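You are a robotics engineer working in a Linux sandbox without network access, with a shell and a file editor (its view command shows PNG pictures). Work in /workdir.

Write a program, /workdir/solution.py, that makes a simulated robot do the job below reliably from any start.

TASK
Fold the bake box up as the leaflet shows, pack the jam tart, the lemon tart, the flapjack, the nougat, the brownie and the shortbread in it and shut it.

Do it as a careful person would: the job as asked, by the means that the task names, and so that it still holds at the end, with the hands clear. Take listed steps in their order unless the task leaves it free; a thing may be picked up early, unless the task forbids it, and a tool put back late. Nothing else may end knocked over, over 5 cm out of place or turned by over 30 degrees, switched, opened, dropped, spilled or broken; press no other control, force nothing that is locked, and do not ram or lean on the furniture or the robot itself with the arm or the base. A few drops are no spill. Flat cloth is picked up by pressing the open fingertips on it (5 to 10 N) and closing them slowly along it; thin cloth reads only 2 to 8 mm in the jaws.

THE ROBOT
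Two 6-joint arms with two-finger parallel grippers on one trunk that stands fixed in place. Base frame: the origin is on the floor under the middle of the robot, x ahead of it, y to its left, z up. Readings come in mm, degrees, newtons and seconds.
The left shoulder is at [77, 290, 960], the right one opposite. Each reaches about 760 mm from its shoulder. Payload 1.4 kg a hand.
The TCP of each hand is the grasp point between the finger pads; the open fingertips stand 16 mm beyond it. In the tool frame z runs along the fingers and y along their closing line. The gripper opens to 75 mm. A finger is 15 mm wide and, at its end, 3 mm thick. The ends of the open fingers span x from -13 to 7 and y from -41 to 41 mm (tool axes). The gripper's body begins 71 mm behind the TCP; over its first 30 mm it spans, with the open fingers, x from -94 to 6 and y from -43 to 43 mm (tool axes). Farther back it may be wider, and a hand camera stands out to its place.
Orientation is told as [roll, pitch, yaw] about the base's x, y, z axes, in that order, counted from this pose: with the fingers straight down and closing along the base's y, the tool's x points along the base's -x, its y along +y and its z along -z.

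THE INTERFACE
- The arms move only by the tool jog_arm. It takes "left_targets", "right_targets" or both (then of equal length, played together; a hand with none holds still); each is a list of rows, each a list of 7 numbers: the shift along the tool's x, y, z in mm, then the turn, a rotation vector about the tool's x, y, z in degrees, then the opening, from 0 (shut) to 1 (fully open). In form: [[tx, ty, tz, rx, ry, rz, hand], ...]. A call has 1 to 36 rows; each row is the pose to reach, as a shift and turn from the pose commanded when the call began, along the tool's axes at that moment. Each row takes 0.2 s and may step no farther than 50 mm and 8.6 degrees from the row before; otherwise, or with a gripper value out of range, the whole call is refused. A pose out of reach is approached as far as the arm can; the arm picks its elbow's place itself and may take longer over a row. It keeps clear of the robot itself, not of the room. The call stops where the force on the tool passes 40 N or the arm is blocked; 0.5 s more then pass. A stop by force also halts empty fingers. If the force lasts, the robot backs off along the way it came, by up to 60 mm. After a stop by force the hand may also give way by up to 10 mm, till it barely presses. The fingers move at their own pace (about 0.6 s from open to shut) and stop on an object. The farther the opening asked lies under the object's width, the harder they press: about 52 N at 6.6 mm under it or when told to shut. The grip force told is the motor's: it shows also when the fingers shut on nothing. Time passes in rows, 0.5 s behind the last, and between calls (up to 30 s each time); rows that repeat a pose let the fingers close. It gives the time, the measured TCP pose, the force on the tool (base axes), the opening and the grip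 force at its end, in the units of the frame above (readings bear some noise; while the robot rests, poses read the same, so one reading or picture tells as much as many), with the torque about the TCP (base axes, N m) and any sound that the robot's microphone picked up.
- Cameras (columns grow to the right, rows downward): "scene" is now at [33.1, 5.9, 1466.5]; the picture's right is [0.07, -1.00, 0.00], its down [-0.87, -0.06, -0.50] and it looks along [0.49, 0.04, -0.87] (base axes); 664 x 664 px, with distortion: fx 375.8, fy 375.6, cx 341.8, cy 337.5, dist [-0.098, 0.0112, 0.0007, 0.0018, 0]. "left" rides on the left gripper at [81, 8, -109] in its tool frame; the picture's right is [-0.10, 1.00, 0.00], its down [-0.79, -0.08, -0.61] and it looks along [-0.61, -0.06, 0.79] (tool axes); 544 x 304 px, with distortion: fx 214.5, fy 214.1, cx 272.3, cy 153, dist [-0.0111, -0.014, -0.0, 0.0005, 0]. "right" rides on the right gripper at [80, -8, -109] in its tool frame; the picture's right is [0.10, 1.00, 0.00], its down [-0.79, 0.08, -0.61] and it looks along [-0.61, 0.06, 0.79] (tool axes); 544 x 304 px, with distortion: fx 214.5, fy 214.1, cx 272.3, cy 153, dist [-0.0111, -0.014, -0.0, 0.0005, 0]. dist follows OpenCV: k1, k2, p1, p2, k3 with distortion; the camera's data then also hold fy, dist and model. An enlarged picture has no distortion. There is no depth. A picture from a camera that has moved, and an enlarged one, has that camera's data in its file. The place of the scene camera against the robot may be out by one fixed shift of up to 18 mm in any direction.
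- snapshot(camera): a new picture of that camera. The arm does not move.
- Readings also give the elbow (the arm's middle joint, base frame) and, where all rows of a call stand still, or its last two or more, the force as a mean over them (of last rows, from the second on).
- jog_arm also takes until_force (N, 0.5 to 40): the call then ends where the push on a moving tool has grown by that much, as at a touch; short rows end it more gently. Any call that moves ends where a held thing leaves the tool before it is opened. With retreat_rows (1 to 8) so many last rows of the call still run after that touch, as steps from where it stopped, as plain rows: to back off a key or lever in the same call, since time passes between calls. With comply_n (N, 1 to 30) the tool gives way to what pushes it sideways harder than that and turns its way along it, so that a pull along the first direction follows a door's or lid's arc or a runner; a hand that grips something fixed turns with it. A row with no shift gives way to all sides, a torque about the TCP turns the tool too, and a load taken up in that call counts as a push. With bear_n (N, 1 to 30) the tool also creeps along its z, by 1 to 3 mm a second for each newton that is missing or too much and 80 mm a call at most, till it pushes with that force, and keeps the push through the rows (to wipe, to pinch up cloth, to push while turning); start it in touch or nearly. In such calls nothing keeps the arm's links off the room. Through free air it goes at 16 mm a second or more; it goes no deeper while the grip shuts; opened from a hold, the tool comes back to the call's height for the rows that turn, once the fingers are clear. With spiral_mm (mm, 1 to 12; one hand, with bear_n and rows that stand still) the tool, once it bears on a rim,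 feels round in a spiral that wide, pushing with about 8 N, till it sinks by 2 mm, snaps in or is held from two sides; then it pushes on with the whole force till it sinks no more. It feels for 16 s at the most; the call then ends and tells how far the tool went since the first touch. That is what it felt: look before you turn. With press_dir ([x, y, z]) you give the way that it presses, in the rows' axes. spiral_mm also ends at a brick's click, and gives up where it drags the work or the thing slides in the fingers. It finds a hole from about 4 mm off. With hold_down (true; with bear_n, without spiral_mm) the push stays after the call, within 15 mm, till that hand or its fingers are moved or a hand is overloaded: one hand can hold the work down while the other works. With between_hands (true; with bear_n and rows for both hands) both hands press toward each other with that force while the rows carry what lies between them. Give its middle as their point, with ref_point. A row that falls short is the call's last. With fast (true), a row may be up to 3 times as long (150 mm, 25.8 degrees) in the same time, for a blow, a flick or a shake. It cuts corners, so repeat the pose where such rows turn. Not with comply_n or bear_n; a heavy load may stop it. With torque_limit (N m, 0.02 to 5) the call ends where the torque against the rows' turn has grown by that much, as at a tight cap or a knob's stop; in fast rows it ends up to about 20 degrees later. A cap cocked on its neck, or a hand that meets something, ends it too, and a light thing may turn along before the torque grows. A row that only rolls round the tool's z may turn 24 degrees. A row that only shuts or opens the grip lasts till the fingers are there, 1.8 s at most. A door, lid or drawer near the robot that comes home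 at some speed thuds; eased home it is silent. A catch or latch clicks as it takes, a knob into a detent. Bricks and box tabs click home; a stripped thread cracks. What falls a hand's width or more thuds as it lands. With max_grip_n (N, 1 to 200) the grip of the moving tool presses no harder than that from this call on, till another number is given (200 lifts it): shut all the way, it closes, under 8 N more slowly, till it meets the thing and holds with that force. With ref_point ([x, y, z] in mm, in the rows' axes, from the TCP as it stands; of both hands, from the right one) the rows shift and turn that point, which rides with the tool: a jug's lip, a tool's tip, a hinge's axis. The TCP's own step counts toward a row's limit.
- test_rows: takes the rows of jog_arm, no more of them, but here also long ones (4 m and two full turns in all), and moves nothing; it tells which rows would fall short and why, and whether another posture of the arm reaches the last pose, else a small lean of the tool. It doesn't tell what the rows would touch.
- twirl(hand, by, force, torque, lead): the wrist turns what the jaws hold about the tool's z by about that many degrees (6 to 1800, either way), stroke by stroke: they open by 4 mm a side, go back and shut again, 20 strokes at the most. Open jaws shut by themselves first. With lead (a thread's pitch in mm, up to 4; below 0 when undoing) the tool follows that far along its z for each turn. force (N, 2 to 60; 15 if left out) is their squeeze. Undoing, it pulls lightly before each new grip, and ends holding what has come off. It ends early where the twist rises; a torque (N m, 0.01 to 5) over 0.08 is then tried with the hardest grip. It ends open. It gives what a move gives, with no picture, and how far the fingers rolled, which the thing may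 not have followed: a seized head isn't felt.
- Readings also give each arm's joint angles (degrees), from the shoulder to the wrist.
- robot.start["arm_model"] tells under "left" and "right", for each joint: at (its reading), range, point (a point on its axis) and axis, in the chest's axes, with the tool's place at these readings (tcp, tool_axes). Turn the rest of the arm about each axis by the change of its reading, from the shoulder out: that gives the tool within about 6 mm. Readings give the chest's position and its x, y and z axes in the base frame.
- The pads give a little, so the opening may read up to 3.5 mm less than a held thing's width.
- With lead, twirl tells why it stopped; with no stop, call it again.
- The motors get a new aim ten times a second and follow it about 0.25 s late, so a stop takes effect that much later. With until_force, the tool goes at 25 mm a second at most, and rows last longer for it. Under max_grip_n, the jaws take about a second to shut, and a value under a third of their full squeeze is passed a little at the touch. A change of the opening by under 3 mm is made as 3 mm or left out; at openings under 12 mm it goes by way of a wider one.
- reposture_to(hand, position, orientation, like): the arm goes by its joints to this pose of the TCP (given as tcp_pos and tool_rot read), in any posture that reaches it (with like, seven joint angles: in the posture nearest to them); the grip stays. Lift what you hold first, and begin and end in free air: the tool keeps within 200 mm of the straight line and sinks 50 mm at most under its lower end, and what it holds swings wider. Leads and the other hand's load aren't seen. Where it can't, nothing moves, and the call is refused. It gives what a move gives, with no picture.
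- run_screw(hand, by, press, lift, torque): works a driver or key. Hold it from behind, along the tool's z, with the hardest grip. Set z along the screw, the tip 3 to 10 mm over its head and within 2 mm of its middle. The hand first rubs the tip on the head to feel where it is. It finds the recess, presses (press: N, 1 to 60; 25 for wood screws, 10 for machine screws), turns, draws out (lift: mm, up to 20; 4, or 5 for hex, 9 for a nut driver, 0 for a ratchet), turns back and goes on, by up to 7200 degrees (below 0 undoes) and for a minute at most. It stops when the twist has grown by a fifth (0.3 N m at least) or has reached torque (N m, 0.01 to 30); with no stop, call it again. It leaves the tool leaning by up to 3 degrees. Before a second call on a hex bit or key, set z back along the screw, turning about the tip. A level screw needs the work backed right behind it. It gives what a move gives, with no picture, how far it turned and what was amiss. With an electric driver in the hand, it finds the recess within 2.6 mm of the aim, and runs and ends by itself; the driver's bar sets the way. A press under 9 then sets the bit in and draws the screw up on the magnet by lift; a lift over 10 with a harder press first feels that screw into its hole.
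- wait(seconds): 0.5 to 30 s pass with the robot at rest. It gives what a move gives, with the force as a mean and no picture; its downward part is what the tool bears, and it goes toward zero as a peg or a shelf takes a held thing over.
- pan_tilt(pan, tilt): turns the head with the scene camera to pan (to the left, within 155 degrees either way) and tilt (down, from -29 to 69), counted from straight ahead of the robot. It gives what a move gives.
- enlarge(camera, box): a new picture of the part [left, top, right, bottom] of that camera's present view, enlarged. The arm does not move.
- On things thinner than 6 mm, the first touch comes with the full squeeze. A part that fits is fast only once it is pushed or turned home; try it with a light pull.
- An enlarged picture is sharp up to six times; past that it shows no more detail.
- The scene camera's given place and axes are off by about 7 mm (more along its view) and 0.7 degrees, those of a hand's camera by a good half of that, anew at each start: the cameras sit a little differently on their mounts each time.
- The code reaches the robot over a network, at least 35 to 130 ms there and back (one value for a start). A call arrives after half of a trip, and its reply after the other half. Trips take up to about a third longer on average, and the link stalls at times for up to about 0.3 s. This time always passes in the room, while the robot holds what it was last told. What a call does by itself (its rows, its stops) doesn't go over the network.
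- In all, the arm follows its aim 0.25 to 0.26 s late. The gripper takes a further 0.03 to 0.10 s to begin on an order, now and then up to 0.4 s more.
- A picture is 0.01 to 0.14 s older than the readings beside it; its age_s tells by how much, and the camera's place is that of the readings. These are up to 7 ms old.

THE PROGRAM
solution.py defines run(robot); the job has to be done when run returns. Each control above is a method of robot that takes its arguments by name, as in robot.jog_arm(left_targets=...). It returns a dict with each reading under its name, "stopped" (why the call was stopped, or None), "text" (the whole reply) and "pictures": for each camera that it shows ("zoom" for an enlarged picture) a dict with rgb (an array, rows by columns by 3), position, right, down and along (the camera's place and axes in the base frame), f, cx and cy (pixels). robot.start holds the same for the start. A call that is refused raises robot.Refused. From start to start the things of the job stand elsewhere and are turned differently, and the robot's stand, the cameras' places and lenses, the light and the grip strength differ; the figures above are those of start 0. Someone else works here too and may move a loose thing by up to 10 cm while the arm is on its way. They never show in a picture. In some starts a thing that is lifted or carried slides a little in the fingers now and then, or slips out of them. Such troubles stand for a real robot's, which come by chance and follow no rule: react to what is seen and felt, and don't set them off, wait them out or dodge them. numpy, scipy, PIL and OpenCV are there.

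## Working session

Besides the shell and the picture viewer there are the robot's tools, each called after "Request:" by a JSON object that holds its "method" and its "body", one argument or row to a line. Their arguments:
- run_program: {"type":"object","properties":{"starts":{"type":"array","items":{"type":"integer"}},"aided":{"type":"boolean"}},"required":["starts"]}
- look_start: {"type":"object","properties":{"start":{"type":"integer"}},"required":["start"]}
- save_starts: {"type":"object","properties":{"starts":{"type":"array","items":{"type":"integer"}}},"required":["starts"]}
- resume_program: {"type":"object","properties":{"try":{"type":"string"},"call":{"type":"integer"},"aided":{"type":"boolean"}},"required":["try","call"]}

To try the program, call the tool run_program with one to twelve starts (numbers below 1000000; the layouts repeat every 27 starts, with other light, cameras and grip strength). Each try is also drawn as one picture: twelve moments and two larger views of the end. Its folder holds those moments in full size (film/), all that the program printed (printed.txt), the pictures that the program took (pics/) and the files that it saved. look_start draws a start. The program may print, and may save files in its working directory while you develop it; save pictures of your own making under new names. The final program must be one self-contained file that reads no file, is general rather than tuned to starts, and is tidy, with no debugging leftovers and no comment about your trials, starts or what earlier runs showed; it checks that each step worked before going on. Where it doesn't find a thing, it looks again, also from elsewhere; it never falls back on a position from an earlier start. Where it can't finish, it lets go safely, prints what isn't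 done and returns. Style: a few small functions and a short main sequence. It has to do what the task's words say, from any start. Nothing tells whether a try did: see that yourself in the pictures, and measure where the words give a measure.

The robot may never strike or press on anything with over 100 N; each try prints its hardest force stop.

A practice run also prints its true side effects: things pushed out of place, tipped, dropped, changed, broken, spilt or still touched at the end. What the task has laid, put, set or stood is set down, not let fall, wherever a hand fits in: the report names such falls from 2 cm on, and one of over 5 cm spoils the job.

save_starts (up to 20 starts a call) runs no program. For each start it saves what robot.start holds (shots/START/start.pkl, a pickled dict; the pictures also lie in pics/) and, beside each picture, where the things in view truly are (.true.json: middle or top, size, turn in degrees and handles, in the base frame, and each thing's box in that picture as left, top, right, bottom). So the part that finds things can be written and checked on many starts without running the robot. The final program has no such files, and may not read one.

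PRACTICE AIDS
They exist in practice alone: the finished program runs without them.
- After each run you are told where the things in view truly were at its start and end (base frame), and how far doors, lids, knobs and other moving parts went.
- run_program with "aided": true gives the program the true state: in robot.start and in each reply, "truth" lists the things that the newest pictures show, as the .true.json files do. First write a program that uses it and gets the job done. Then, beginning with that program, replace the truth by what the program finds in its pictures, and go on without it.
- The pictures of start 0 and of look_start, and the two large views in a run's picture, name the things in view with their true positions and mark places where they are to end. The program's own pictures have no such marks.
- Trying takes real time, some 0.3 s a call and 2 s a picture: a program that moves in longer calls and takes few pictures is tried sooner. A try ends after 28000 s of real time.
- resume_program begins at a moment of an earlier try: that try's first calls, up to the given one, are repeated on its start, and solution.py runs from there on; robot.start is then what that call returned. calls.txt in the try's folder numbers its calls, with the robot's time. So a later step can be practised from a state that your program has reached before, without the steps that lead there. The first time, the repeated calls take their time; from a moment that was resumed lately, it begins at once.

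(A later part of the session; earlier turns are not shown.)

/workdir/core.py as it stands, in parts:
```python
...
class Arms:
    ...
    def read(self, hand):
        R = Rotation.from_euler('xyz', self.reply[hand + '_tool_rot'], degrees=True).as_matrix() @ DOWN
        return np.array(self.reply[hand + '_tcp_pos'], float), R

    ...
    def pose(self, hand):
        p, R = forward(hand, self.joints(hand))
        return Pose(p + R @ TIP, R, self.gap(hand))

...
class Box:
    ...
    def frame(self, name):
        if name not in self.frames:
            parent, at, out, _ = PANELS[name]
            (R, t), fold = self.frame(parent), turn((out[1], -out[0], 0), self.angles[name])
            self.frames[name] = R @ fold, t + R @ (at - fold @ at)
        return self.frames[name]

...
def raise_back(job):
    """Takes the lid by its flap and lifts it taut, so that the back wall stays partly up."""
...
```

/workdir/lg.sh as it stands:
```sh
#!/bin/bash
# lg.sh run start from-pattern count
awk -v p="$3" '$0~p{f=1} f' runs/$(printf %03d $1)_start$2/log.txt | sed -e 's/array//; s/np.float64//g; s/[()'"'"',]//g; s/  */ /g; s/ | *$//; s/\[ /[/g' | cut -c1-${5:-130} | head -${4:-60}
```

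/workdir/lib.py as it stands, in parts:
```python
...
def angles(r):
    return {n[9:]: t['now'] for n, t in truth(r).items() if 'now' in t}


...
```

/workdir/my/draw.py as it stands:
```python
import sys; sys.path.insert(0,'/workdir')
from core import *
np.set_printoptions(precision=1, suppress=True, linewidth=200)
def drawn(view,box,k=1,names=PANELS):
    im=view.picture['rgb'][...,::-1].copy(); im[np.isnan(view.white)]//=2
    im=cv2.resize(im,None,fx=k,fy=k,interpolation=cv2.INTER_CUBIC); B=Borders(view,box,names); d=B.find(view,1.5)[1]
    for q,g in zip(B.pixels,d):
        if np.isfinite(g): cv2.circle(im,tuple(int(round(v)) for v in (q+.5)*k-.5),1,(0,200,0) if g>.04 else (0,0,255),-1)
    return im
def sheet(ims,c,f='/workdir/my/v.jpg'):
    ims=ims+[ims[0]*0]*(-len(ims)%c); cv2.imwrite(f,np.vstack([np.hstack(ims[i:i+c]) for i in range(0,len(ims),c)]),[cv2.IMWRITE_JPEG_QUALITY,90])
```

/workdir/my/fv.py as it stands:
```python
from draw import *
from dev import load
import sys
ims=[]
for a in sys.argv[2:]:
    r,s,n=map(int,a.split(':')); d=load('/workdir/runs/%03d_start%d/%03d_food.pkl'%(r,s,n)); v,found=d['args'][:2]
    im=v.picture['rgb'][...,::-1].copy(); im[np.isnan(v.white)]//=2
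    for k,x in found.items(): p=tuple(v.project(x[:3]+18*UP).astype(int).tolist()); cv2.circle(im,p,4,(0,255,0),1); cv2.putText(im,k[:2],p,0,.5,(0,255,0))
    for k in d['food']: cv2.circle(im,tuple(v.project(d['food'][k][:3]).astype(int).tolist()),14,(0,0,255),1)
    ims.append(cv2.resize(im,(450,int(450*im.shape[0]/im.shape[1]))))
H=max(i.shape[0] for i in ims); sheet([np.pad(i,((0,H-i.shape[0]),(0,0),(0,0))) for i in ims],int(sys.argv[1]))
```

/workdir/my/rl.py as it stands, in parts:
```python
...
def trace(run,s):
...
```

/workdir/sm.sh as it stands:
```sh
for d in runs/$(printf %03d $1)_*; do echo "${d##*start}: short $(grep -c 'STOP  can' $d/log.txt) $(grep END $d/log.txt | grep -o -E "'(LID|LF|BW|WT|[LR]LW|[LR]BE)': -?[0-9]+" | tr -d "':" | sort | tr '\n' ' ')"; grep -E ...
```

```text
truly, at the end (base frame, mm): bake box middle [391.0, 124.0, 741.0], turned 3.0 degrees; jam tart middle [340.0, 152.0, 751.0], turned 156.0 degrees; bake box inside top [391.0, 126.0, 743.0], turned 3.0 degrees; lemon tart middle [444.0, 159.0, 751.0], turned -51.0 degrees; flapjack middle [339.0, 95.0, 752.0], turned 93.0 degrees; nougat middle [389.0, 158.0, 753.0], turned 3.0 degrees; brownie middle [440.0, 102.0, 753.0], turned -85.0 degrees; shortbread middle [394.0, 90.0, 751.0], turned 3.0 degrees; bake box left back ear middle [322.0, 194.0, 765.0], turned to 89.5 degrees (shut 90.0, open 0.0); bake box back wall middle [386.0, 201.0, 765.0], turned to 88.6 degrees (shut 90.0, open 0.0); baking tray middle [439.0, -162.0, 744.0], turned -63.0 degrees; bake box right back ear middle [452.0, 201.0, 765.0], turned to 89.5 degrees (shut 90.0, open 0.0); bake box left lid wing middle [304.0, 123.0, 767.0], turned to 92.4 degrees (shut 90.0, open 0.0); bake box lid middle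 [390.0, 130.0, 785.0], turned to 94.1 degrees (shut 90.0, open 0.0); bake box left side middle [299.0, 119.0, 765.0], turned to 89.7 degrees (shut 90.0, open 0.0)
truly, parts that move: bake box inner wall turns from 90 (shut) to 0 (open) degrees: 0 at the start, -3.8 to 107.1 on the way, 100.2 at the end; bake box wall top turns from 90 (shut) to 0 (open) degrees: -0 at the start, -0 to 102.4 on the way, 78.7 at the end; bake box front wall turns from 90 (shut) to 0 (open) degrees: -0 at the start, -0 to 90.5 on the way, 89.5 at the end; bake box right front ear turns from 90 (shut) to 0 (open) degrees: -0 at the start, -78.9 to 137.3 on the way, 89.6 at the end; bake box left front ear turns from 90 (shut) to 0 (open) degrees: -0 at the start, -29.6 to 123.5 on the way, 89.6 at the end; bake box right side turns from 90 (shut) to 0 (open) degrees: 0 at the start, 0 to 162 on the way, 89.5 at the end; bake box left side turns from 90 (shut) to 0 (open) degrees: 0 at the start, 0 to 147.1 on the way, 89.7 at the end; bake box left back ear turns from 90 (shut) to 0 (open) degrees: 0 at the start, -29.5 to 149.2 on the way, 89.5 at the end

start 205: the program ran to its end; ended at 1847 s after 800 calls; force stops 0; side effects: none; picture: runs/085_start205/film.png
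truly, at the start (base frame, mm): bake box middle [517.0, 256.0, 741.0], turned -24.0 degrees; jam tart middle [507.0, -244.0, 752.0], turned -5.0 degrees; bake box inside top [518.0, 257.0, 743.0], turned -24.0 degrees; lemon tart middle [582.0, -257.0, 752.0], turned -17.0 degrees; flapjack middle [520.0, -170.0, 753.0], turned -6.0 degrees; nougat middle [595.0, -183.0, 754.0], turned -13.0 degrees; brownie middle [533.0, -96.0, 754.0], turned -2.0 degrees; shortbread middle [607.0, -109.0, 752.0], turned -15.0 degrees; bake box left front ear middle [370.0, 209.0, 741.0], turned to -0.0 degrees (shut 90.0, open 0.0); bake box inner wall middle [454.0, 115.0, 741.0], turned to 0.0 degrees (shut 90.0, open 0.0); bake box wall top middle [465.0, 140.0, 741.0], turned to -0.0 degrees (shut 90.0, open 0.0); bake box front wall middle [476.0, 164.0, 741.0], turned to -0.0 degrees (shut 90.0, open 0.0); bake box left side middle [412.0, 303.0, 741.0], turned to 0.0 degrees (shut 90.0, open 0.0); bake box right front ear middle [580.0, 115.0, 741.0], turned to -0.0 degrees (shut 90.0, open 0.0); bake box left back ear middle [453.0, 394.0, 741.0], turned to 0.0 degrees (shut 90.0, open 0.0); bake box right side middle [622.0, 208.0, 741.0], turned to 0.0 degrees (shut 90.0, open 0.0)
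truly, at the end (base frame, mm): bake box middle [371.0, 37.0, 741.0], turned -9.0 degrees; jam tart middle [324.0, 76.0, 751.0], turned -178.0 degrees; bake box inside top [372.0, 38.0, 743.0], turned -9.0 degrees; lemon tart middle [430.0, 58.0, 751.0], turned -39.0 degrees; flapjack middle [313.0, 22.0, 752.0], turned 80.0 degrees; nougat middle [377.0, 74.0, 753.0], turned -9.0 degrees; brownie middle [415.0, 2.0, 753.0], turned -7.0 degrees; shortbread middle [369.0, 20.0, 751.0], turned -9.0 degrees; bake box left back ear middle [319.0, 120.0, 765.0], turned to 89.4 degrees (shut 90.0, open 0.0)
truly, parts that move: bake box left front ear turns from 90 (shut) to 0 (open) degrees: -0 at the start, -41.4 to 119.2 on the way, 89.6 at the end; bake box inner wall turns from 90 (shut) to 0 (open) degrees: 0 at the start, -4.9 to 105.5 on the way, 99.1 at the end; bake box wall top turns from 90 (shut) to 0 (open) degrees: -0 at the start, -0.1 to 97.3 on the way, 79.9 at the end; bake box front wall turns from 90 (shut) to 0 (open) degrees: -0 at the start, -0 to 90.5 on the way, 89.5 at the end; bake box left side turns from 90 (shut) to 0 (open) degrees: 0 at the start, 0 to 152.3 on the way, 89.9 at the end; bake box right front ear turns from 90 (shut) to 0 (open) degrees: -0 at the start, -74.2 to 134.4 on the way, 89.6 at the end; bake box left back ear turns from 90 (shut) to 0 (open) degrees: 0 at the start, -41.9 to 152.9 on the way, 89.4 at the end; bake box right side turns from 90 (shut) to 0 (open) degrees: 0 at the start, 0 to 162 on the way, 90.1 at the end

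start 206: the program ran to its end; ended at 1683 s after 764 calls; force stops 1, the hardest at 40 N; side effects: none; picture: runs/085_start206/film.png
truly, at the start (base frame, mm): bake box middle [397.0, 229.0, 741.0], turned -106.0 degrees; jam tart middle [292.0, -103.0, 752.0], turned -76.0 degrees; bake box inside top [399.0, 228.0, 743.0], turned -106.0 degrees; lemon tart middle [304.0, -178.0, 752.0], turned -88.0 degrees; flapjack middle [366.0, -92.0, 753.0], turned -77.0 degrees; nougat middle [378.0, -167.0, 754.0], turned -84.0 degrees; brownie middle [441.0, -80.0, 754.0], turned -73.0 degrees; shortbread middle [452.0, -156.0, 752.0], turned -86.0 degrees; bake box right side middle [365.0, 118.0, 741.0], turned to 0.0 degrees (shut 90.0, open 0.0); bake box right front ear middle [267.0, 147.0, 741.0], turned to -0.0 degrees (shut 90.0, open 0.0); bake box front wall middle [301.0, 257.0, 741.0], turned to -0.0 degrees (shut 90.0, open 0.0); bake box right back ear middle [461.0, 90.0, 741.0], turned to 0.0 degrees (shut 90.0, open 0.0); bake box wall top middle [275.0, 264.0, 741.0], turned to -0.0 degrees (shut 90.0, open 0.0); bake box back wall middle [493.0, 201.0, 741.0], turned to -0.0 degrees (shut 90.0, open 0.0); baking tray middle [372.0, -129.0, 744.0], turned -81.0 degrees; bake box inner wall middle [250.0, 272.0, 741.0], turned to 0.0 degrees (shut 90.0, open 0.0)
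truly, at the end (base frame, mm): bake box middle [342.0, 123.0, 741.0], turned -2.0 degrees; jam tart middle [289.0, 155.0, 751.0], turned -125.0 degrees; bake box inside top [342.0, 125.0, 743.0], turned -2.0 degrees; lemon tart middle [394.0, 151.0, 751.0], turned -31.0 degrees; flapjack middle [287.0, 99.0, 752.0], turned 177.0 degrees; nougat middle [344.0, 159.0, 753.0], turned -2.0 degrees; brownie middle [398.0, 96.0, 753.0], turned -92.0 degrees; shortbread middle [342.0, 89.0, 751.0], turned -4.0 degrees; bake box left back ear middle [280.0, 199.0, 765.0], turned to 89.4 degrees (shut 90.0, open 0.0); bake box back wall middle [345.0, 201.0, 765.0], turned to 87.5 degrees (shut 90.0, open 0.0); baking tray middle [372.0, -128.0, 744.0], turned -81.0 degrees; bake box right back ear middle [410.0, 195.0, 765.0], turned to 89.4 degrees (shut 90.0, open 0.0); bake box left lid wing middle [255.0, 131.0, 767.0], turned to 87.8 degrees (shut 90.0, open 0.0); bake box lid middle [342.0, 130.0, 785.0], turned to 95.2 degrees (shut 90.0, open 0.0); bake box left side middle [251.0, 127.0, 765.0], turned to 89.7 degrees (shut 90.0, open 0.0)
truly, parts that move: bake box right side turns from 90 (shut) to 0 (open) degrees: 0 at the start, 0 to 150.8 on the way, 90.1 at the end; bake box right front ear turns from 90 (shut) to 0 (open) degrees: -0 at the start, -36.5 to 130.9 on the way, 89.6 at the end; bake box front wall turns from 90 (shut) to 0 (open) degrees: -0 at the start, -0.1 to 90.5 on the way, 89.5 at the end; bake box right back ear turns from 90 (shut) to 0 (open) degrees: 0 at the start, -37.1 to 149.7 on the way, 89.4 at the end; bake box wall top turns from 90 (shut) to 0 (open) degrees: -0 at the start, -0 to 98.1 on the way, 79.9 at the end; bake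 box back wall turns from 90 (shut) to 0 (open) degrees: -0 at the start, -1.6 to 90.6 on the way, 87.5 at the end; bake box inner wall turns from 90 (shut) to 0 (open) degrees: 0 at the start, -2 to 106.3 on the way, 99.1 at the end; bake box left front ear turns from 90 (shut) to 0 (open) degrees: -0 at the start, -50.3 to 154.3 on the way, 89.6 at the end

start 207: the program ran to its end; ended at 1629 s after 732 calls; force stops 0; side effects: none; picture: runs/085_start207/film.png
truly, at the start (base frame, mm): bake box middle [405.0, 189.0, 741.0], turned -89.0 degrees; jam tart middle [385.0, -54.0, 752.0], turned -176.0 degrees; bake box inside top [406.0, 189.0, 743.0], turned -89.0 degrees; lemon tart middle [309.0, -53.0, 752.0], turned 172.0 degrees; flapjack middle [384.0, -129.0, 753.0], turned -177.0 degrees; nougat middle [308.0, -128.0, 754.0], turned 176.0 degrees; brownie middle [384.0, -204.0, 754.0], turned -173.0 degrees; shortbread middle [308.0, -203.0, 752.0], turned 174.0 degrees; bake box right front ear middle [304.0, 72.0, 741.0], turned to -0.0 degrees (shut 90.0, open 0.0); bake box front wall middle [304.0, 187.0, 741.0], turned to -0.0 degrees (shut 90.0, open 0.0); bake box wall top middle [278.0, 186.0, 741.0], turned to -0.0 degrees (shut 90.0, open 0.0); bake box inner wall middle [251.0, 186.0, 741.0], turned to 0.0 degrees (shut 90.0, open 0.0); bake box right side middle [407.0, 74.0, 741.0], turned to 0.0 degrees (shut 90.0, open 0.0); bake box left front ear middle [300.0, 302.0, 741.0], turned to -0.0 degrees (shut 90.0, open 0.0); bake box left side middle [403.0, 304.0, 741.0], turned to 0.0 degrees (shut 90.0, open 0.0); bake box right back ear middle [507.0, 76.0, 741.0], turned to 0.0 degrees (shut 90.0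, open 0.0)
truly, at the end (base frame, mm): bake box middle [359.0, 108.0, 741.0], turned -5.0 degrees; bake box inside top [359.0, 110.0, 743.0], turned -5.0 degrees; nougat middle [362.0, 140.0, 753.0], turned -96.0 degrees; brownie middle [412.0, 76.0, 753.0], turned 172.0 degrees; shortbread middle [358.0, 81.0, 751.0], turned 175.0 degrees; bake box left back ear middle [300.0, 186.0, 765.0], turned to 89.4 degrees (shut 90.0, open 0.0); bake box back wall middle [365.0, 185.0, 765.0], turned to 87.5 degrees (shut 90.0, open 0.0); baking tray middle [346.0, -128.0, 744.0], turned 179.0 degrees; bake box left lid wing middle [272.0, 120.0, 767.0], turned to 87.8 degrees (shut 90.0, open 0.0); bake box left side middle [268.0, 115.0, 765.0], turned to 89.9 degrees (shut 90.0, open 0.0); bake box lid middle [360.0, 115.0, 785.0], turned to 95.2 degrees (shut 90.0, open 0.0)
truly, parts that move: bake box right front ear turns from 90 (shut) to 0 (open) degrees: -0 at the start, -61.3 to 138.7 on the way, 89.6 at the end; bake box front wall turns from 90 (shut) to 0 (open) degrees: -0 at the start, -0.1 to 90.5 on the way, 89.5 at the end; bake box wall top turns from 90 (shut) to 0 (open) degrees: -0 at the start, -0.2 to 98.1 on the way, 80.3 at the end; bake box inner wall turns from 90 (shut) to 0 (open) degrees: 0 at the start, -9.1 to 105.2 on the way, 98.7 at the end; bake box right side turns from 90 (shut) to 0 (open) degrees: 0 at the start, 0 to 158.6 on the way, 89.6 at the end; bake box left front ear turns from 90 (shut) to 0 (open) degrees: -0 at the start, -28.9 to 132.1 on the way, 89.6 at the end; bake box left side turns from 90 (shut) to 0 (open) degrees: 0 at the start, 0 to 148.8 on the way, 89.9 at the end; bake box right back ear turns from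 90 (shut) to 0 (open) degrees: 0 at the start, -61.6 to 156.5 on the way, 89.4 at the end

start 208: the program ran to its end; ended at 1807 s after 795 calls; force stops 0; side effects: none; picture: runs/085_start208/film.png
truly, at the start (base frame, mm): bake box middle [422.0, 251.0, 741.0], turned -122.0 degrees; jam tart middle [398.0, -165.0, 752.0], turned 29.0 degrees; bake box inside top [424.0, 250.0, 743.0], turned -122.0 degrees; lemon tart middle [468.0, -134.0, 752.0], turned 17.0 degrees; flapjack middle [368.0, -96.0, 753.0], turned 28.0 degrees; nougat middle [437.0, -66.0, 754.0], turned 21.0 degrees; brownie middle [337.0, -28.0, 754.0], turned 32.0 degrees; shortbread middle [407.0, 3.0, 752.0], turned 19.0 degrees; bake box right side middle [362.0, 153.0, 741.0], turned to 0.0 degrees (shut 90.0, open 0.0); bake box right front ear middle [275.0, 208.0, 741.0], turned to -0.0 degrees (shut 90.0, open 0.0); baking tray middle [402.0, -81.0, 744.0], turned 24.0 degrees; bake box front wall middle [337.0, 304.0, 741.0], turned to -0.0 degrees (shut 90.0, open 0.0); bake box wall top middle [315.0, 318.0, 741.0], turned to -0.0 degrees (shut 90.0, open 0.0); bake box right back ear middle [446.0, 101.0, 741.0], turned to 0.0 degrees (shut 90.0, open 0.0); bake box inner wall middle [292.0, 332.0, 741.0], turned to 0.0 degrees (shut 90.0, open 0.0); bake box back wall middle [508.0, 198.0, 741.0], turned to -0.0 degrees (shut 90.0, open 0.0)
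truly, at the end (base frame, mm): bake box middle [347.0, 163.0, 741.0], turned 2.0 degrees; bake box inside top [347.0, 165.0, 743.0], turned 2.0 degrees; shortbread middle [349.0, 137.0, 751.0], turned 92.0 degrees; bake box left back ear middle [279.0, 233.0, 765.0], turned to 89.4 degrees (shut 90.0, open 0.0); bake box back wall middle [344.0, 240.0, 765.0], turned to 87.5 degrees (shut 90.0, open 0.0); bake box right back ear middle [409.0, 239.0, 765.0], turned to 89.4 degrees (shut 90.0, open 0.0); bake box lid middle [347.0, 170.0, 785.0], turned to 95.2 degrees (shut 90.0, open 0.0); bake box left lid wing middle [261.0, 164.0, 767.0], turned to 91.7 degrees (shut 90.0, open 0.0); bake box left side middle [256.0, 159.0, 765.0], turned to 89.7 degrees (shut 90.0, open 0.0)
truly, parts that move: bake box right side turns from 90 (shut) to 0 (open) degrees: 0 at the start, 0 to 144.4 on the way, 89.2 at the end; bake box right front ear turns from 90 (shut) to 0 (open) degrees: -0 at the start, -23 to 135.2 on the way, 89.6 at the end; bake box front wall turns from 90 (shut) to 0 (open) degrees: -0 at the start, -0.1 to 90.6 on the way, 89.5 at the end; bake box wall top turns from 90 (shut) to 0 (open) degrees: -0 at the start, -0 to 92.3 on the way, 80.8 at the end; bake box right back ear turns from 90 (shut) to 0 (open) degrees: 0 at the start, -23 to 154.6 on the way, 89.4 at the end; bake box inner wall turns from 90 (shut) to 0 (open) degrees: 0 at the start, -4.3 to 105.5 on the way, 98.2 at the end; bake box back wall turns from 90 (shut) to 0 (open) degrees: -0 at the start, -6.4 to 90.6 on the way, 87.5 at the end; bake box left front ear turns from 90 (shut) to 0 (open) degrees: -0 at the start, -34.8 to 131.5 on the way, 89.6 at the end

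start 209: the program ran to its end; ended at 1990 s after 882 calls; force stops 1, the hardest at 40 N; side effects: none; picture: runs/085_start209/film.png
truly, at the start (base frame, mm): bake box middle [447.0, 318.0, 741.0], turned -27.0 degrees; jam tart middle [360.0, -127.0, 752.0], turned 7.0 degrees; bake box inside top [448.0, 320.0, 743.0], turned -27.0 degrees; lemon tart middle [436.0, -124.0, 752.0], turned -5.0 degrees; flapjack middle [358.0, -52.0, 753.0], turned 6.0 degrees; nougat middle [434.0, -49.0, 754.0], turned -1.0 degrees; brownie middle [355.0, 23.0, 754.0], turned 10.0 degrees; shortbread middle [431.0, 26.0, 752.0], turned -3.0 degrees; bake box wall top middle [389.0, 205.0, 741.0], turned to -0.0 degrees (shut 90.0, open 0.0); bake box inner wall middle [377.0, 182.0, 741.0], turned to 0.0 degrees (shut 90.0, open 0.0); bake box front wall middle [401.0, 229.0, 741.0], turned to -0.0 degrees (shut 90.0, open 0.0); bake box left front ear middle [298.0, 280.0, 741.0], turned to -0.0 degrees (shut 90.0, open 0.0); bake box right front ear middle [502.0, 174.0, 741.0], turned to -0.0 degrees (shut 90.0, open 0.0); bake box left side middle [345.0, 371.0, 741.0], turned to 0.0 degrees (shut 90.0, open 0.0); bake box right side middle [550.0, 265.0, 741.0], turned to 0.0 degrees (shut 90.0, open 0.0); bake box back wall middle [493.0, 407.0, 741.0], turned to -0.0 degrees (shut 90.0, open 0.0)
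truly, at the end (base frame, mm): bake box middle [450.0, 184.0, 741.0], turned 7.0 degrees; shortbread middle [454.0, 167.0, 751.0], turned -173.0 degrees; bake box left back ear middle [377.0, 249.0, 765.0], turned to 89.4 degrees (shut 90.0, open 0.0); bake box back wall middle [441.0, 261.0, 765.0], turned to 87.7 degrees (shut 90.0, open 0.0); bake box left lid wing middle [364.0, 178.0, 767.0], turned to 94.0 degrees (shut 90.0, open 0.0); bake box left side middle [359.0, 173.0, 765.0], turned to 89.6 degrees (shut 90.0, open 0.0); bake box lid middle [449.0, 191.0, 785.0], turned to 95.0 degrees (shut 90.0, open 0.0)
truly, parts that move: bake box wall top turns from 90 (shut) to 0 (open) degrees: -0 at the start, -0 to 97.7 on the way, 82.6 at the end; bake box inner wall turns from 90 (shut) to 0 (open) degrees: 0 at the start, 0 to 107 on the way, 96.5 at the end; bake box front wall turns from 90 (shut) to 0 (open) degrees: -0 at the start, -0 to 90.5 on the way, 89.4 at the end; bake box left front ear turns from 90 (shut) to 0 (open) degrees: -0 at the start, -38 to 127.7 on the way, 89.6 at the end; bake box right front ear turns from 90 (shut) to 0 (open) degrees: -0 at the start, -74.3 to 130.8 on the way, 89.6 at the end; bake box left side turns from 90 (shut) to 0 (open) degrees: 0 at the start, 0 to 151.3 on the way, 89.6 at the end; bake box right side turns from 90 (shut) to 0 (open) degrees: 0 at the start, 0 to 162 on the way, 90.8 at the end; bake box back wall turns from 90 (shut) to 0 (open) degrees: -0 at the start, -6.9 to 90.5 on the way, 87.7 at the end

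start 210: the program ran to its end; ended at 1838 s after 829 calls; force stops 2, the hardest at 40 N; side effects: none; picture: runs/085_start210/film.png
truly, at the start (base frame, mm): bake box middle [297.0, 150.0, 741.0], turned -28.0 degrees; jam tart middle [323.0, -101.0, 752.0], turned 177.0 degrees; bake box inside top [298.0, 152.0, 743.0], turned -28.0 degrees; lemon tart middle [248.0, -91.0, 752.0], turned 165.0 degrees; flapjack middle [313.0, -176.0, 753.0], turned 176.0 degrees; nougat middle [238.0, -166.0, 754.0], turned 169.0 degrees; brownie middle [303.0, -250.0, 754.0], turned -180.0 degrees; shortbread middle [228.0, -240.0, 752.0], turned 167.0 degrees; bake box front wall middle [249.0, 62.0, 741.0], turned to -0.0 degrees (shut 90.0, open 0.0); bake box wall top middle [237.0, 38.0, 741.0], turned to -0.0 degrees (shut 90.0, open 0.0); bake box inner wall middle [224.0, 15.0, 741.0], turned to 0.0 degrees (shut 90.0, open 0.0); bake box right front ear middle [350.0, 6.0, 741.0], turned to -0.0 degrees (shut 90.0, open 0.0); bake box right side middle [398.0, 96.0, 741.0], turned to 0.0 degrees (shut 90.0, open 0.0); bake box left front ear middle [147.0, 115.0, 741.0], turned to -0.0 degrees (shut 90.0, open 0.0); bake box left side middle [195.0, 205.0, 741.0], turned to -0.0 degrees (shut 90.0, open 0.0); baking tray middle [275.0, -171.0, 744.0], turned 172.0 degrees
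truly, at the end (base frame, mm): bake box middle [338.0, 71.0, 741.0], turned -21.0 degrees; bake box inside top [338.0, 72.0, 743.0], turned -21.0 degrees; lemon tart middle [400.0, 83.0, 751.0], turned -123.0 degrees; flapjack middle [284.0, 68.0, 752.0], turned 159.0 degrees; nougat middle [348.0, 98.0, 753.0], turned -111.0 degrees; brownie middle [378.0, 28.0, 753.0], turned 69.0 degrees; shortbread middle [330.0, 47.0, 751.0], turned 159.0 degrees; baking tray middle [275.0, -170.0, 744.0], turned 172.0 degrees
truly, parts that move: bake box front wall turns from 90 (shut) to 0 (open) degrees: -0 at the start, -0 to 90.6 on the way, 89.5 at the end; bake box wall top turns from 90 (shut) to 0 (open) degrees: -0 at the start, -0.1 to 90.7 on the way, 81 at the end; bake box inner wall turns from 90 (shut) to 0 (open) degrees: 0 at the start, 0 to 108.3 on the way, 98 at the end; bake box right front ear turns from 90 (shut) to 0 (open) degrees: -0 at the start, -45.8 to 146.1 on the way, 89.6 at the end; bake box right side turns from 90 (shut) to 0 (open) degrees: 0 at the start, 0 to 153.6 on the way, 89.7 at the end; bake box left front ear turns from 90 (shut) to 0 (open) degrees: -0 at the start, -61.4 to 152.2 on the way, 89.6 at the end; bake box left side turns from 90 (shut) to 0 (open) degrees: -0 at the start, -0 to 155.6 on the way, 90.3 at the end; bake box left lid wing turns from 90 (shut) to 0 (open) degrees: 0 at the start, 0 to 154.6 on the way, 90.4 at the end

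start 211: the program ran to its end; ended at 1586 s after 683 calls; force stops 1, the hardest at 40 N; side effects: none; picture: runs/085_start211/film.png
truly, at the start (base frame, mm): bake box middle [335.0, 366.0, 741.0], turned -68.0 degrees; jam tart middle [380.0, -17.0, 752.0], turned -80.0 degrees; bake box inside top [337.0, 366.0, 743.0], turned -68.0 degrees; lemon tart middle [386.0, -93.0, 752.0], turned -92.0 degrees; flapjack middle [455.0, -11.0, 753.0], turned -81.0 degrees; nougat middle [461.0, -87.0, 754.0], turned -88.0 degrees; brownie middle [530.0, -5.0, 754.0], turned -77.0 degrees; shortbread middle [536.0, -81.0, 752.0], turned -90.0 degrees; bake box right front ear middle [282.0, 221.0, 741.0], turned to -0.0 degrees (shut 90.0, open 0.0); bake box right side middle [377.0, 258.0, 741.0], turned to 0.0 degrees (shut 90.0, open 0.0); bake box wall top middle [217.0, 319.0, 741.0], turned to -0.0 degrees (shut 90.0, open 0.0); bake box front wall middle [242.0, 329.0, 741.0], turned to -0.0 degrees (shut 90.0, open 0.0); bake box inner wall middle [192.0, 309.0, 741.0], turned to -0.0 degrees (shut 90.0, open 0.0); bake box right back ear middle [470.0, 295.0, 741.0], turned to 0.0 degrees (shut 90.0, open 0.0); baking tray middle [458.0, -49.0, 744.0], turned -85.0 degrees; bake box back wall middle [428.0, 402.0, 741.0], turned to -0.0 degrees (shut 90.0, open 0.0)
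truly, at the end (base frame, mm): bake box middle [292.0, 186.0, 741.0], turned -22.0 degrees; jam tart middle [380.0, -17.0, 752.0], turned -80.0 degrees; bake box inside top [292.0, 188.0, 743.0], turned -22.0 degrees; lemon tart middle [386.0, -93.0, 752.0], turned -92.0 degrees; flapjack middle [455.0, -11.0, 753.0], turned -81.0 degrees; nougat middle [461.0, -87.0, 754.0], turned -88.0 degrees; brownie middle [530.0, -5.0, 754.0], turned -77.0 degrees; shortbread middle [536.0, -81.0, 752.0], turned -90.0 degrees; bake box left lid wing middle [285.0, 403.0, 759.0], turned to 88.0 degrees (shut 90.0, open 0.0); bake box lid flap middle [399.0, 450.0, 748.0], turned to 21.2 degrees (shut 90.0, open 0.0); bake box lid middle [365.0, 367.0, 742.0], turned to -0.0 degrees (shut 90.0, open 0.0); bake box left back ear middle [259.0, 277.0, 764.0], turned to 94.0 degrees (shut 90.0, open 0.0); bake box back wall middle [330.0, 279.0, 742.0], turned to 0.0 degrees (shut 90.0, open 0.0); bake box right lid wing middle [446.0, 338.0, 759.0], turned to 92.2 degrees (shut 90.0, open 0.0); bake box left side middle [208.0, 220.0, 765.0], turned to 91.5 degrees (shut 90.0, open 0.0); bake box right back ear middle [379.0, 229.0, 765.0], turned to 91.3 degrees (shut 90.0, open 0.0)
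truly, parts that move: bake box right front ear turns from 90 (shut) to 0 (open) degrees: -0 at the start, -47.5 to 136.7 on the way, 89.6 at the end; bake box right side turns from 90 (shut) to 0 (open) degrees: 0 at the start, 0 to 154.1 on the way, 90.2 at the end; bake box wall top turns from 90 (shut) to 0 (open) degrees: -0 at the start, -0 to 98 on the way, 79.9 at the end; bake box front wall turns from 90 (shut) to 0 (open) degrees: -0 at the start, -6.7 to 90.5 on the way, 89.5 at the end; bake box inner wall turns from 90 (shut) to 0 (open) degrees: -0 at the start, -0 to 104.4 on the way, 99.1 at the end; bake box right back ear turns from 90 (shut) to 0 (open) degrees: 0 at the start, -47.9 to 158 on the way, 91.3 at the end; bake box back wall turns from 90 (shut) to 0 (open) degrees: -0 at the start, -12.2 to 1.7 on the way, 0 at the end; bake box left side turns from 90 (shut) to 0 (open) degrees: 0 at the start, 0 to 161.2 on the way, 91.5 at the end
Not done from this step on: raise back (the back wall does not stay folded)

start 212: the program ran to its end; ended at 2228 s after 969 calls; force stops 2, the hardest at 40 N; side effects: none; picture: runs/085_start212/film.png
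truly, at the start (base frame, mm): bake box middle [453.0, 111.0, 741.0], turned 4.0 degrees; jam tart middle [549.0, -159.0, 752.0], turned -133.0 degrees; bake box inside top [453.0, 113.0, 743.0], turned 4.0 degrees; lemon tart middle [493.0, -211.0, 752.0], turned -145.0 degrees; flapjack middle [599.0, -215.0, 753.0], turned -134.0 degrees; nougat middle [543.0, -266.0, 754.0], turned -141.0 degrees; brownie middle [650.0, -270.0, 754.0], turned -130.0 degrees; shortbread middle [594.0, -321.0, 752.0], turned -143.0 degrees; bake box left front ear middle [346.0, 0.0, 741.0], turned to -0.0 degrees (shut 90.0, open 0.0); bake box left side middle [338.0, 102.0, 741.0], turned to 0.0 degrees (shut 90.0, open 0.0); bake box left back ear middle [331.0, 202.0, 741.0], turned to 0.0 degrees (shut 90.0, open 0.0); bake box front wall middle [461.0, 11.0, 741.0], turned to -0.0 degrees (shut 90.0, open 0.0); bake box wall top middle [463.0, -16.0, 741.0], turned to -0.0 degrees (shut 90.0, open 0.0); bake box inner wall middle [465.0, -42.0, 741.0], turned to 0.0 degrees (shut 90.0, open 0.0); bake box back wall middle [445.0, 211.0, 741.0], turned to -0.0 degrees (shut 90.0, open 0.0); baking tray middle [571.0, -240.0, 744.0], turned -138.0 degrees
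truly, at the end (base frame, mm): bake box middle [396.0, 86.0, 741.0], turned 2.0 degrees; jam tart middle [344.0, 116.0, 751.0], turned -119.0 degrees; bake box inside top [396.0, 88.0, 743.0], turned 2.0 degrees; lemon tart middle [453.0, 121.0, 751.0], turned -125.0 degrees; flapjack middle [347.0, 60.0, 752.0], turned -91.0 degrees; nougat middle [397.0, 122.0, 753.0], turned 2.0 degrees; brownie middle [449.0, 70.0, 753.0], turned 1.0 degrees; shortbread middle [397.0, 68.0, 751.0], turned 1.0 degrees; bake box left back ear middle [329.0, 157.0, 765.0], turned to 89.4 degrees (shut 90.0, open 0.0); bake box back wall middle [393.0, 164.0, 765.0], turned to 87.5 degrees (shut 90.0, open 0.0)
truly, parts that move: bake box left front ear turns from 90 (shut) to 0 (open) degrees: -0 at the start, -76.5 to 134.9 on the way, 89.6 at the end; bake box left side turns from 90 (shut) to 0 (open) degrees: 0 at the start, -0.1 to 160.2 on the way, 90.4 at the end; bake box left back ear turns from 90 (shut) to 0 (open) degrees: 0 at the start, -76.4 to 151.6 on the way, 89.4 at the end; bake box front wall turns from 90 (shut) to 0 (open) degrees: -0 at the start, -0.3 to 90.6 on the way, 89.5 at the end; bake box wall top turns from 90 (shut) to 0 (open) degrees: -0 at the start, -0.1 to 98 on the way, 79.3 at the end; bake box inner wall turns from 90 (shut) to 0 (open) degrees: 0 at the start, -6.7 to 107.8 on the way, 99.7 at the end; bake box back wall turns from 90 (shut) to 0 (open) degrees: -0 at the start, -11.3 to 90.6 on the way, 87.5 at the end; bake box lid flap turns from 90 (shut) to 0 (open) degrees: 0 at the start, 0 to 105.1 on the way, 84.5 at the end
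```

```bash
cd /workdir && ./sm.sh 85 | cut -c1-110; ./lg.sh 85 203 '== pack ..flapjack' 64 120
```

```text
201: short 0 BW 88 LBE 89 LF 84 LID 95 LLW 89 RBE 89 RLW 95 WT 80 
1609 #678 TROUBLE the flapjack is not where it was |   
202: short 0 BW 88 LBE 89 LF 84 LID 95 LLW 90 RBE 91 RLW 90 WT 80 
203: short 0 BW 23 LBE 87 LF 56 LID 0 LLW 92 RBE 88 RLW 92 WT 79 
1556 #673 TROUBLE the fingers do not close on the pastry |   
1588 #703 TROUBLE the fingers do not close on the pastry |   
1619 #730 TROUBLE the fingers do not close on the pastry |   
1652 #759 TROUBLE the fingers do not close on the pastry |   
204: short 0 BW 89 LBE 90 LF 86 LID 94 LLW 92 RBE 90 RLW 92 WT 79 
205: short 0 BW 88 LBE 89 LF 84 LID 95 LLW 93 RBE 89 RLW 94 WT 80 
1687 #717 TROUBLE the right arm was stopped: stopped in row 9 (right hand): the held thing left the tool; the 
206: short 0 BW 88 LBE 89 LF 84 LID 95 LLW 88 RBE 89 RLW 91 WT 80 
951 #408 TROUBLE the right arm was stopped: stopped in row 4 (right hand): the force on the tool passed its li
1515 #672 TROUBLE the right arm was stopped: stopped in row 10 (right hand): the held thing left the tool; the
207: short 0 BW 88 LBE 89 LF 84 LID 95 LLW 88 RBE 89 RLW 94 WT 80 
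208: short 0 BW 88 LBE 89 LF 84 LID 95 LLW 92 RBE 89 RLW 90 WT 81 
1546 #663 TROUBLE the nougat is not where it was |   
209: short 0 BW 88 LBE 89 LF 85 LID 95 LLW 94 RBE 91 RLW 91 WT 83 
1195 #494 TROUBLE the right arm was stopped: stopped in row 4 (right hand): the force on the tool passed its l
210: short 0 BW 88 LBE 89 LF 84 LID 95 LLW 90 RBE 89 RLW 89 WT 81 
374 #166 TROUBLE the left arm was stopped: stopped in row 5 (left hand): the force on the tool passed its limi
1616 #706 TROUBLE the right arm was stopped: stopped in row 3 (right hand): the force on the tool passed its l
211: short 0 BW 0 LBE 94 LF 21 LID 0 LLW 88 RBE 91 RLW 92 WT 80 
1017 #437 TROUBLE the right arm was stopped: stopped in row 3 (right hand): the force on the tool passed its l
1385 #597 TROUBLE the back wall does not stay folded |   
1449 #625 TROUBLE the back wall does not stay folded |   
1514 #653 TROUBLE the back wall does not stay folded |   
1578 #681 TROUBLE the back wall does not stay folded |   
212: short 0 BW 88 LBE 89 LF 84 LID 95 LLW 92 RBE 90 RLW 90 WT 79 
423 #175 TROUBLE the left arm was stopped: stopped in row 13 (left hand): the force on the tool passed its lim
441 #187 TROUBLE the left arm was stopped: stopped in row 14 (left hand): the force on the tool passed its lim
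1902 #796 TROUBLE the right arm was stopped: stopped in row 5 (right hand): the held thing left the tool; the 
1507 #643 06:59 == pack flapjack
1507 #644 food53 sh[4 0 0] fl[3 1 1] no[4 2 3] br[3 0 -3]
1507 #644 picks [20 right]
1507 #644 plan 3 -> 18 [40. 40. -10.] left right side 1 0
1524 #648 slid | [376 88 -39 0] g 2.6 f 14
1535 #654 s54 0.88 [1 0 0]
1535 #654 plan 18 right 180 15 None
1541 #657 food55 fl[-6 -8 -89]
1544 #660 felt -1.4
1548 #664 took it - - -1.4 | g 37.4 f 3
1551 #668 took it - - -1.1 | g 37.1 f 4
 TEXT stopped in row 1 right hand: the held thing left the tool; the commanded pose is now the measured one
1554 #671 STOP stopped in row 1 right hand: the held thing left the tool; the commanded pose is now the | g 35.7 f 5
1556 #673 took it - - 0.3 | g 35.7 f 6
1556 #673 TROUBLE the fingers do not close on the pastry
1564 #681 s56 0.88 [1 0 0]
1564 #681 07:00 == pack flapjack
1564 #682 food57 sh[4 0 0] fl[2 0 1] no[3 0 3] br[3 0 -3]
1564 #682 picks [22 right]
1564 #682 plan 18 right 180 15 None
1571 #685 food58 fl[-6 -9 -89]
1575 #688 felt -1.6
1578 #691 STOP stopped in row 1 right hand: the held thing left the tool; the commanded pose is now the | g 36.8 f 4
1580 #693 took it - - -1.1 | g 37.1 f 3
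1582 #696 STOP stopped in row 1 right hand: the held thing left the tool; the commanded pose is now the | g 35.7 f 6
1584 #698 took it - - 0.3 | g 35.7 f 5
1587 #701 STOP stopped in row 1 right hand: the held thing left the tool; the commanded pose is now the | g 35.7 f 5
1588 #703 took it - - 0.3 | g 35.7 f 5
1588 #703 TROUBLE the fingers do not close on the pastry
1597 #711 s59 0.88 [2 0 0]
1597 #711 07:00 == pack flapjack
1597 #712 food60 sh[4 0 0] fl[3 0 1] no[4 2 -2] br[3 0 -3]
1597 #712 picks [22 right]
1597 #712 plan 18 right 180 15 None
1604 #715 food61 fl[-5 -9 -89]
1608 #718 felt -1.7
1612 #722 took it - - -1.4 | g 37.4 f 3
1615 #726 took it - - -1.1 | g 37.1 f 4
1619 #730 took it - - -0.8 | g 36.8 f 4
1619 #730 TROUBLE the fingers do not close on the pastry
1626 #737 s62 0.88 [1 0 0]
1626 #737 07:01 == pack flapjack
1626 #738 food63 sh[4 0 0] fl[3 0 0] no[4 2 -2] br[3 0 -3]
1626 #738 picks [22 right]
1626 #738 plan 18 right 180 15 None
1633 #741 food64 fl[-5 -9 -90]
1637 #744 felt -1.6
1640 #747 STOP stopped in row 1 right hand: the held thing left the tool; the commanded pose is now the | g 35.7 f 5
1642 #749 took it - - 0.0 | g 36.0 f 5
1645 #752 STOP stopped in row 1 right hand: the held thing left the tool; the commanded pose is now the | g 35.7 f 5
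1647 #754 took it - - 0.6 | g 35.4 f 18
1650 #757 STOP stopped in row 1 right hand: the held thing left the tool; the commanded pose is now the | g 36.8 f 0
1652 #759 took it - - -0.5 | g 36.5 f 2
1652 #759 TROUBLE the fingers do not close on the pastry
1659 #763 07:02 END cpu 147 {IW: 100 WT: 79 FW: 90 RFE: 90 LFE: 90 RS: 90 LS: 90 LBE: 87 LLW: 92 LID: 0 BW: 23 LF: 56 RL
```

```bash
cd /workdir && ./lg.sh 85 211 '== fold_flap ..lid flap' 64 120
```

```text
1290 #553 06:54 == fold_flap lid flap 45
1290 #553 plan 25 left 1 0 0 None
1305 #558 stroke 32.1/30.0 chord 64.1 | LF 51 g 61.8 f 8
1312 #564 s43 0.87 [-3 2 0] LF=26 | LF 25 
1312 #564 plan 25 left 1 0 0 None
1327 #569 stroke 32.1/30.0 chord 45.9 | LF 106 [290 183 -22 0] g 38.0 f 0
1334 #575 s44 0.89 [-4 2 0] LF=54 | LF 58 
1334 #575 06:55 == raise_back
1334 #575 plan 21 left -1 0 -35 0 5 90 30
1354 #581 pinched | LF 40 g 0.0 f 2
1367 #589 lifted | LF 30 g 0.0 f 0
1385 #597 s45 0.89 [-5 2 0] BW=2 LID=-2 !LF=48
1385 #597 TROUBLE the back wall does not stay folded
1394 #603 s46 0.88 [-4 2 0] BW=2 LID=-3
1394 #603 06:56 == raise_back
1394 #603 plan 21 left -1 10 0 0 5 90 30
1418 #609 pinched | LF 21 g 0.7 f 0
1431 #617 lifted | g 0.7 f 0
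1449 #625 s47 0.88 [-4 2 0] BW=2 LID=-2
1449 #625 TROUBLE the back wall does not stay folded
1458 #631 s48 0.87 [-4 2 0] BW=2 LID=-3
1458 #631 06:58 == raise_back
1458 #631 plan 21 left -1 10 0 0 5 90 30
1482 #637 pinched | [292 186 -22 0] g 0.0 f 0
1495 #645 lifted | g 0.0 f 0
1514 #653 s49 0.88 [-4 2 0] BW=1 LID=-2
1514 #653 TROUBLE the back wall does not stay folded
1523 #659 s50 0.87 [-3 2 0] BW=1 LID=-2
1523 #659 06:59 == raise_back
1523 #659 plan 21 left -1 10 0 0 5 90 30
1547 #665 pinched | g 0.0 f 0
1560 #673 lifted | g 0.0 f 0
1578 #681 s51 0.89 [-4 2 0] BW=1 LID=-1
1578 #681 TROUBLE the back wall does not stay folded
1586 #683 07:00 END cpu 165 {RFE: 90 RS: 90 WT: 80 FW: 90 IW: 99 RBE: 91 BW: 0 LS: 92 LFE: 90 LBE: 94 LLW: 88 LID: 0 RLW
```

```bash
cd /workdir/my && python3 fv.py 2 85:203:55 81:176:64 && python3 - <<'E'
import cv2
im=cv2.imread('v.jpg'); cv2.imwrite('v.jpg',cv2.resize(im,None,fx=1.5,fy=1.5,interpolation=cv2.INTER_CUBIC))
E
cd ..; for a in "205 717" "206 672" "212 796"; do set -- $a; grep -B7 -A4 "#$2 TROUBLE" runs/085_start$1/log.txt | grep -v TEXT | sed 's/stopped in row.*|/…|/' | cut -c1-120; echo; done
```

```text
1669 #706 picks [(2, 'right')] |   
1669 #706 plan 20 right (90, 30) None |   
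1676 #709   food62 sh[6 4 0] |   
1680 #712   felt 1.4 |   
1684 #716   took it - - 3.6 |   g 40.4 f 2
1687 #717 STOP …|   g 10.5 f 0
1687 #717 TROUBLE the right arm was stopped: …|   
1697 #726   s63 0.88 [ 4 -1  0]  |   
1697 #726 07:03 == pack ('shortbread',) |   
1697 #727   food64 sh[5 2 2] |   
1697 #727 picks [(14, 'right')] |   

1498 #661   s57 0.84 [-2  0  0]  |   
1498 #661 plan 20 right (0, 15) None |   
1504 #664   food58 br[-9 -3 -2] |   
1508 #667   felt -1.2 |   
1511 #671   took it - - 3.2 |   g 34.8 f 3
1515 #672 STOP …|   g 12.0 f 0
1515 #672 TROUBLE the right arm was stopped: …|   
1524 #681   s59 0.84 [-2  0  0]  |   
1524 #681 07:00 == pack ('brownie',) |   
1524 #682   food60 sh[-6  0 -4] br[-4  0 -2] |   
1524 #682 picks [(20, 'left'), (22, 'right')] |   

1883 #785 picks [(22, 'right')] |   
1883 #785 plan 15 right (0, 35) None |   
1891 #788   food66 le[3 1 0] |   
1895 #791   felt 2.8 |   
1899 #795   took it - - 2.0 |   g 40.0 f 1
1902 #796 STOP …|   g 11.8 f 0
1902 #796 TROUBLE the right arm was stopped: …|   
1911 #805   s67 0.85 [-1  1  0]  |   
1911 #805 07:06 == pack ('lemon tart',) |   
1911 #806   food68 no[3 2 1] sh[3 2 3] fl[ 1  2 -1] le[4 0 0] br[  2   2 -90] |   
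1911 #806 picks [(-12, 'left'), (22, 'right')] |   
```

View /workdir/my/v.jpg

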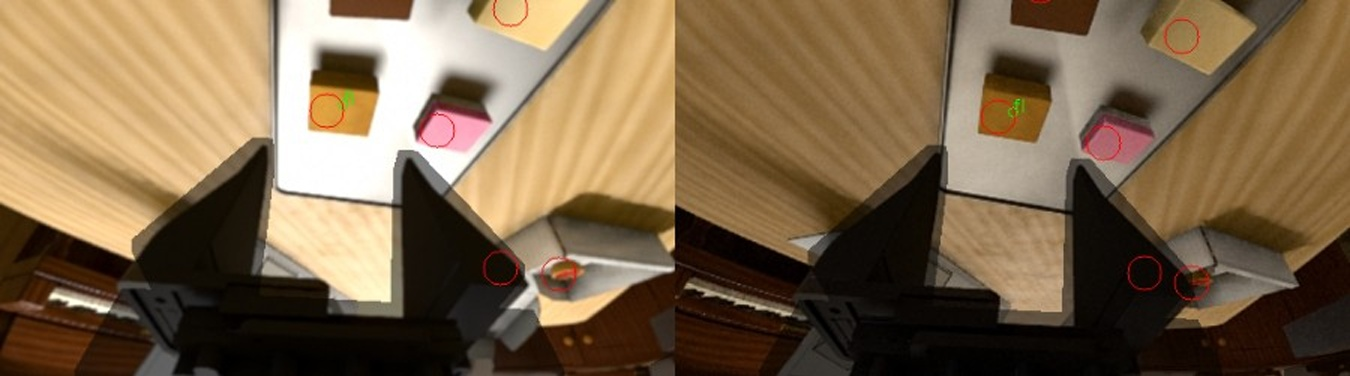

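```bash
cd /workdir && grep -h -A6 "== raise_back" runs/08[145]*/log.txt | grep pinched | sed 's/.*g /g /' | sort | uniq -c | sort -k3 -n | tr '\n' ';'; echo; cd my; python3 - <<'E'
from rl import *
for run,s in ((85,211),(85,210),(85,209),(85,208),(85,207),(85,206)):
  L=open('../runs/%03d_start%d/log.txt'%(run,s)).read(); n0=int(re.search(r'== raise_back.*?#(\d+) +pinched',L,re.S)[1])
  for n,name,A,box,true,food in trace(run,s):
    if n0-2<=n<=n0 and name=='jog_arm':
        R,t=box.but({'lid flap':58}).frame('lid flap')
        h=min(HANDS,key=lambda h:np.linalg.norm(A.pose(h).point-(t+R@[0,281,0])))
        print(s,n,h,box.place.round(),'LF %.0f'%box.angles['lid flap'],((A.pose(h).point-t)@R).round(1),A.gap(h))
E
python3 - <<'E'
import re,glob
for f in sorted(glob.glob('/workdir/runs/08[45]*/log.txt')):
    L=[l for l in open(f) if 'TEXT' not in l]
    for i,l in enumerate(L):
        if 'STOP' in l and 'force on' in l:
            st=[x for x in L[:i] if '==' in x][-1]
            print(f[-11:-8],st.split('==')[1].split('|')[0],'<',L[i-1].strip()[:60],'>',re.search(r'row \d+ \(\w+',l)[0],l.split('|')[1].strip())
E
```

```text
      1 g 0.0 f 2;      2 g 0.0 f 0;      1 g 0.7 f 0;      1 g 2.2 f 30;      1 g 2.3 f 23;      1 g 2.3 f 24;      1 g 2.3 f 26;      1 g 2.4 f 17;      1 g 2.4 f 18;      1 g 2.4 f 19;      1 g 2.5 f 20;      1 g 2.5 f 21;      2 g 2.5 f 14;      2 g 2.5 f 17;      2 g 2.5 f 18;      1 g 2.6 f 13;      1 g 2.6 f 14;      1 g 2.6 f 15;      1 g 2.6 f 20;      1 g 2.6 f 22;      2 g 2.6 f 18;      3 g 2.6 f 16;      3 g 2.6 f 17;      1 g 2.7 f 14;      1 g 2.7 f 15;      1 g 2.7 f 17;      1 g 2.8 f 10;      2 g 2.8 f 13;
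211 579 left [303. 178. -24.] LF 58 [-27.2 340.5 -17.2] 29.6
211 581 left [303. 178. -24.] LF 40 [-37.3 306.2  -8.7] 0.0
210 611 left [310. 176. -15.] LF 48 [  4.5 345.2  14.4] 35.7
210 613 left [310. 176. -15.] LF 54 [ -2.1 288.7  14.5] 2.3
209 681 left [317. 257. -20.] LF 58 [ -1.9 342.6  -2. ] 27.7
209 683 left [317. 257. -20.] LF 56 [  3.2 292.3  14.9] 2.5
208 571 left [362. 196. -16.] LF 56 [  4.  342.8  -2. ] 27.0
208 573 left [362. 196. -16.] LF 55 [ -1.4 284.9   7.8] 2.6
207 530 left [343. 136.  -7.] LF 54 [ -5.5 341.7  13.5] 38.7
207 532 left [343. 136.  -7.] LF 58 [ -0.7 282.3   3.3] 2.4
206 552 left [369. 138.  -7.] LF 62 [-13.4 337.4  13.5] 41.6
206 554 left [369. 138.  -7.] LF 62 [ -6.8 277.5   0.6] 2.6
190  fold_flap ('right side', 85)  < 156 #69 plan 24 left (-1, 0, 0) None | > row 14 (left RS 32 [437 240  -5   0] g 48.5 f 0
190  lock_front ()  < 1219 #492   dragged 13.7 | IW 100 WT 80 BW -0  g 12.3 f 19 > row 4 (right g 21.8 f 0
199  shut ()  < 1931 #870 plan 19 left (1, -10, -20) (-1, 0, 0) | > row 13 (right LID 11  g 71.6 f 0
206  lock_front ()  < 950 #407   dragged 6.2 | WT 80 BW -0 IW 101 LID 0  g 12.5 f  > row 4 (right g 21.6 f 0
209  lock_front ()  < 1194 #493   squeezed 16.9 | BW -5 LID 7  g 8.7 f 49 > row 4 (right BW -3 LID 2  g 9.0 f 17
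210  fold_flap ('left side', 85)  < 373 #165   tilted | LFE -16 LS 142 LBE -16  g 37.0 f 4 > row 5 (left LFE -5 LS 108 LBE -5 [396 214  44   0] g 36.5 f 0
210  pack ('nougat',)  < 1612 #703   food59 no[-1 -3  1] | > row 3 (right g 59.8 f 0
211  lock_front ()  < 1016 #436   dragged 8.5 | WT 80 IW 101 LID 0  g 12.6 f 18 > row 3 (right g 22.1 f 0
212  fold_flap ('left side', 85)  < 415 #172 plan 24 left (1, 0, -30) None | > row 13 (left g 75.0 f 0
212  fold_flap ('left side', 85)  < 432 #184 plan 25 left (1, 0, 0) None | > row 14 (left g 75.0 f 0
```

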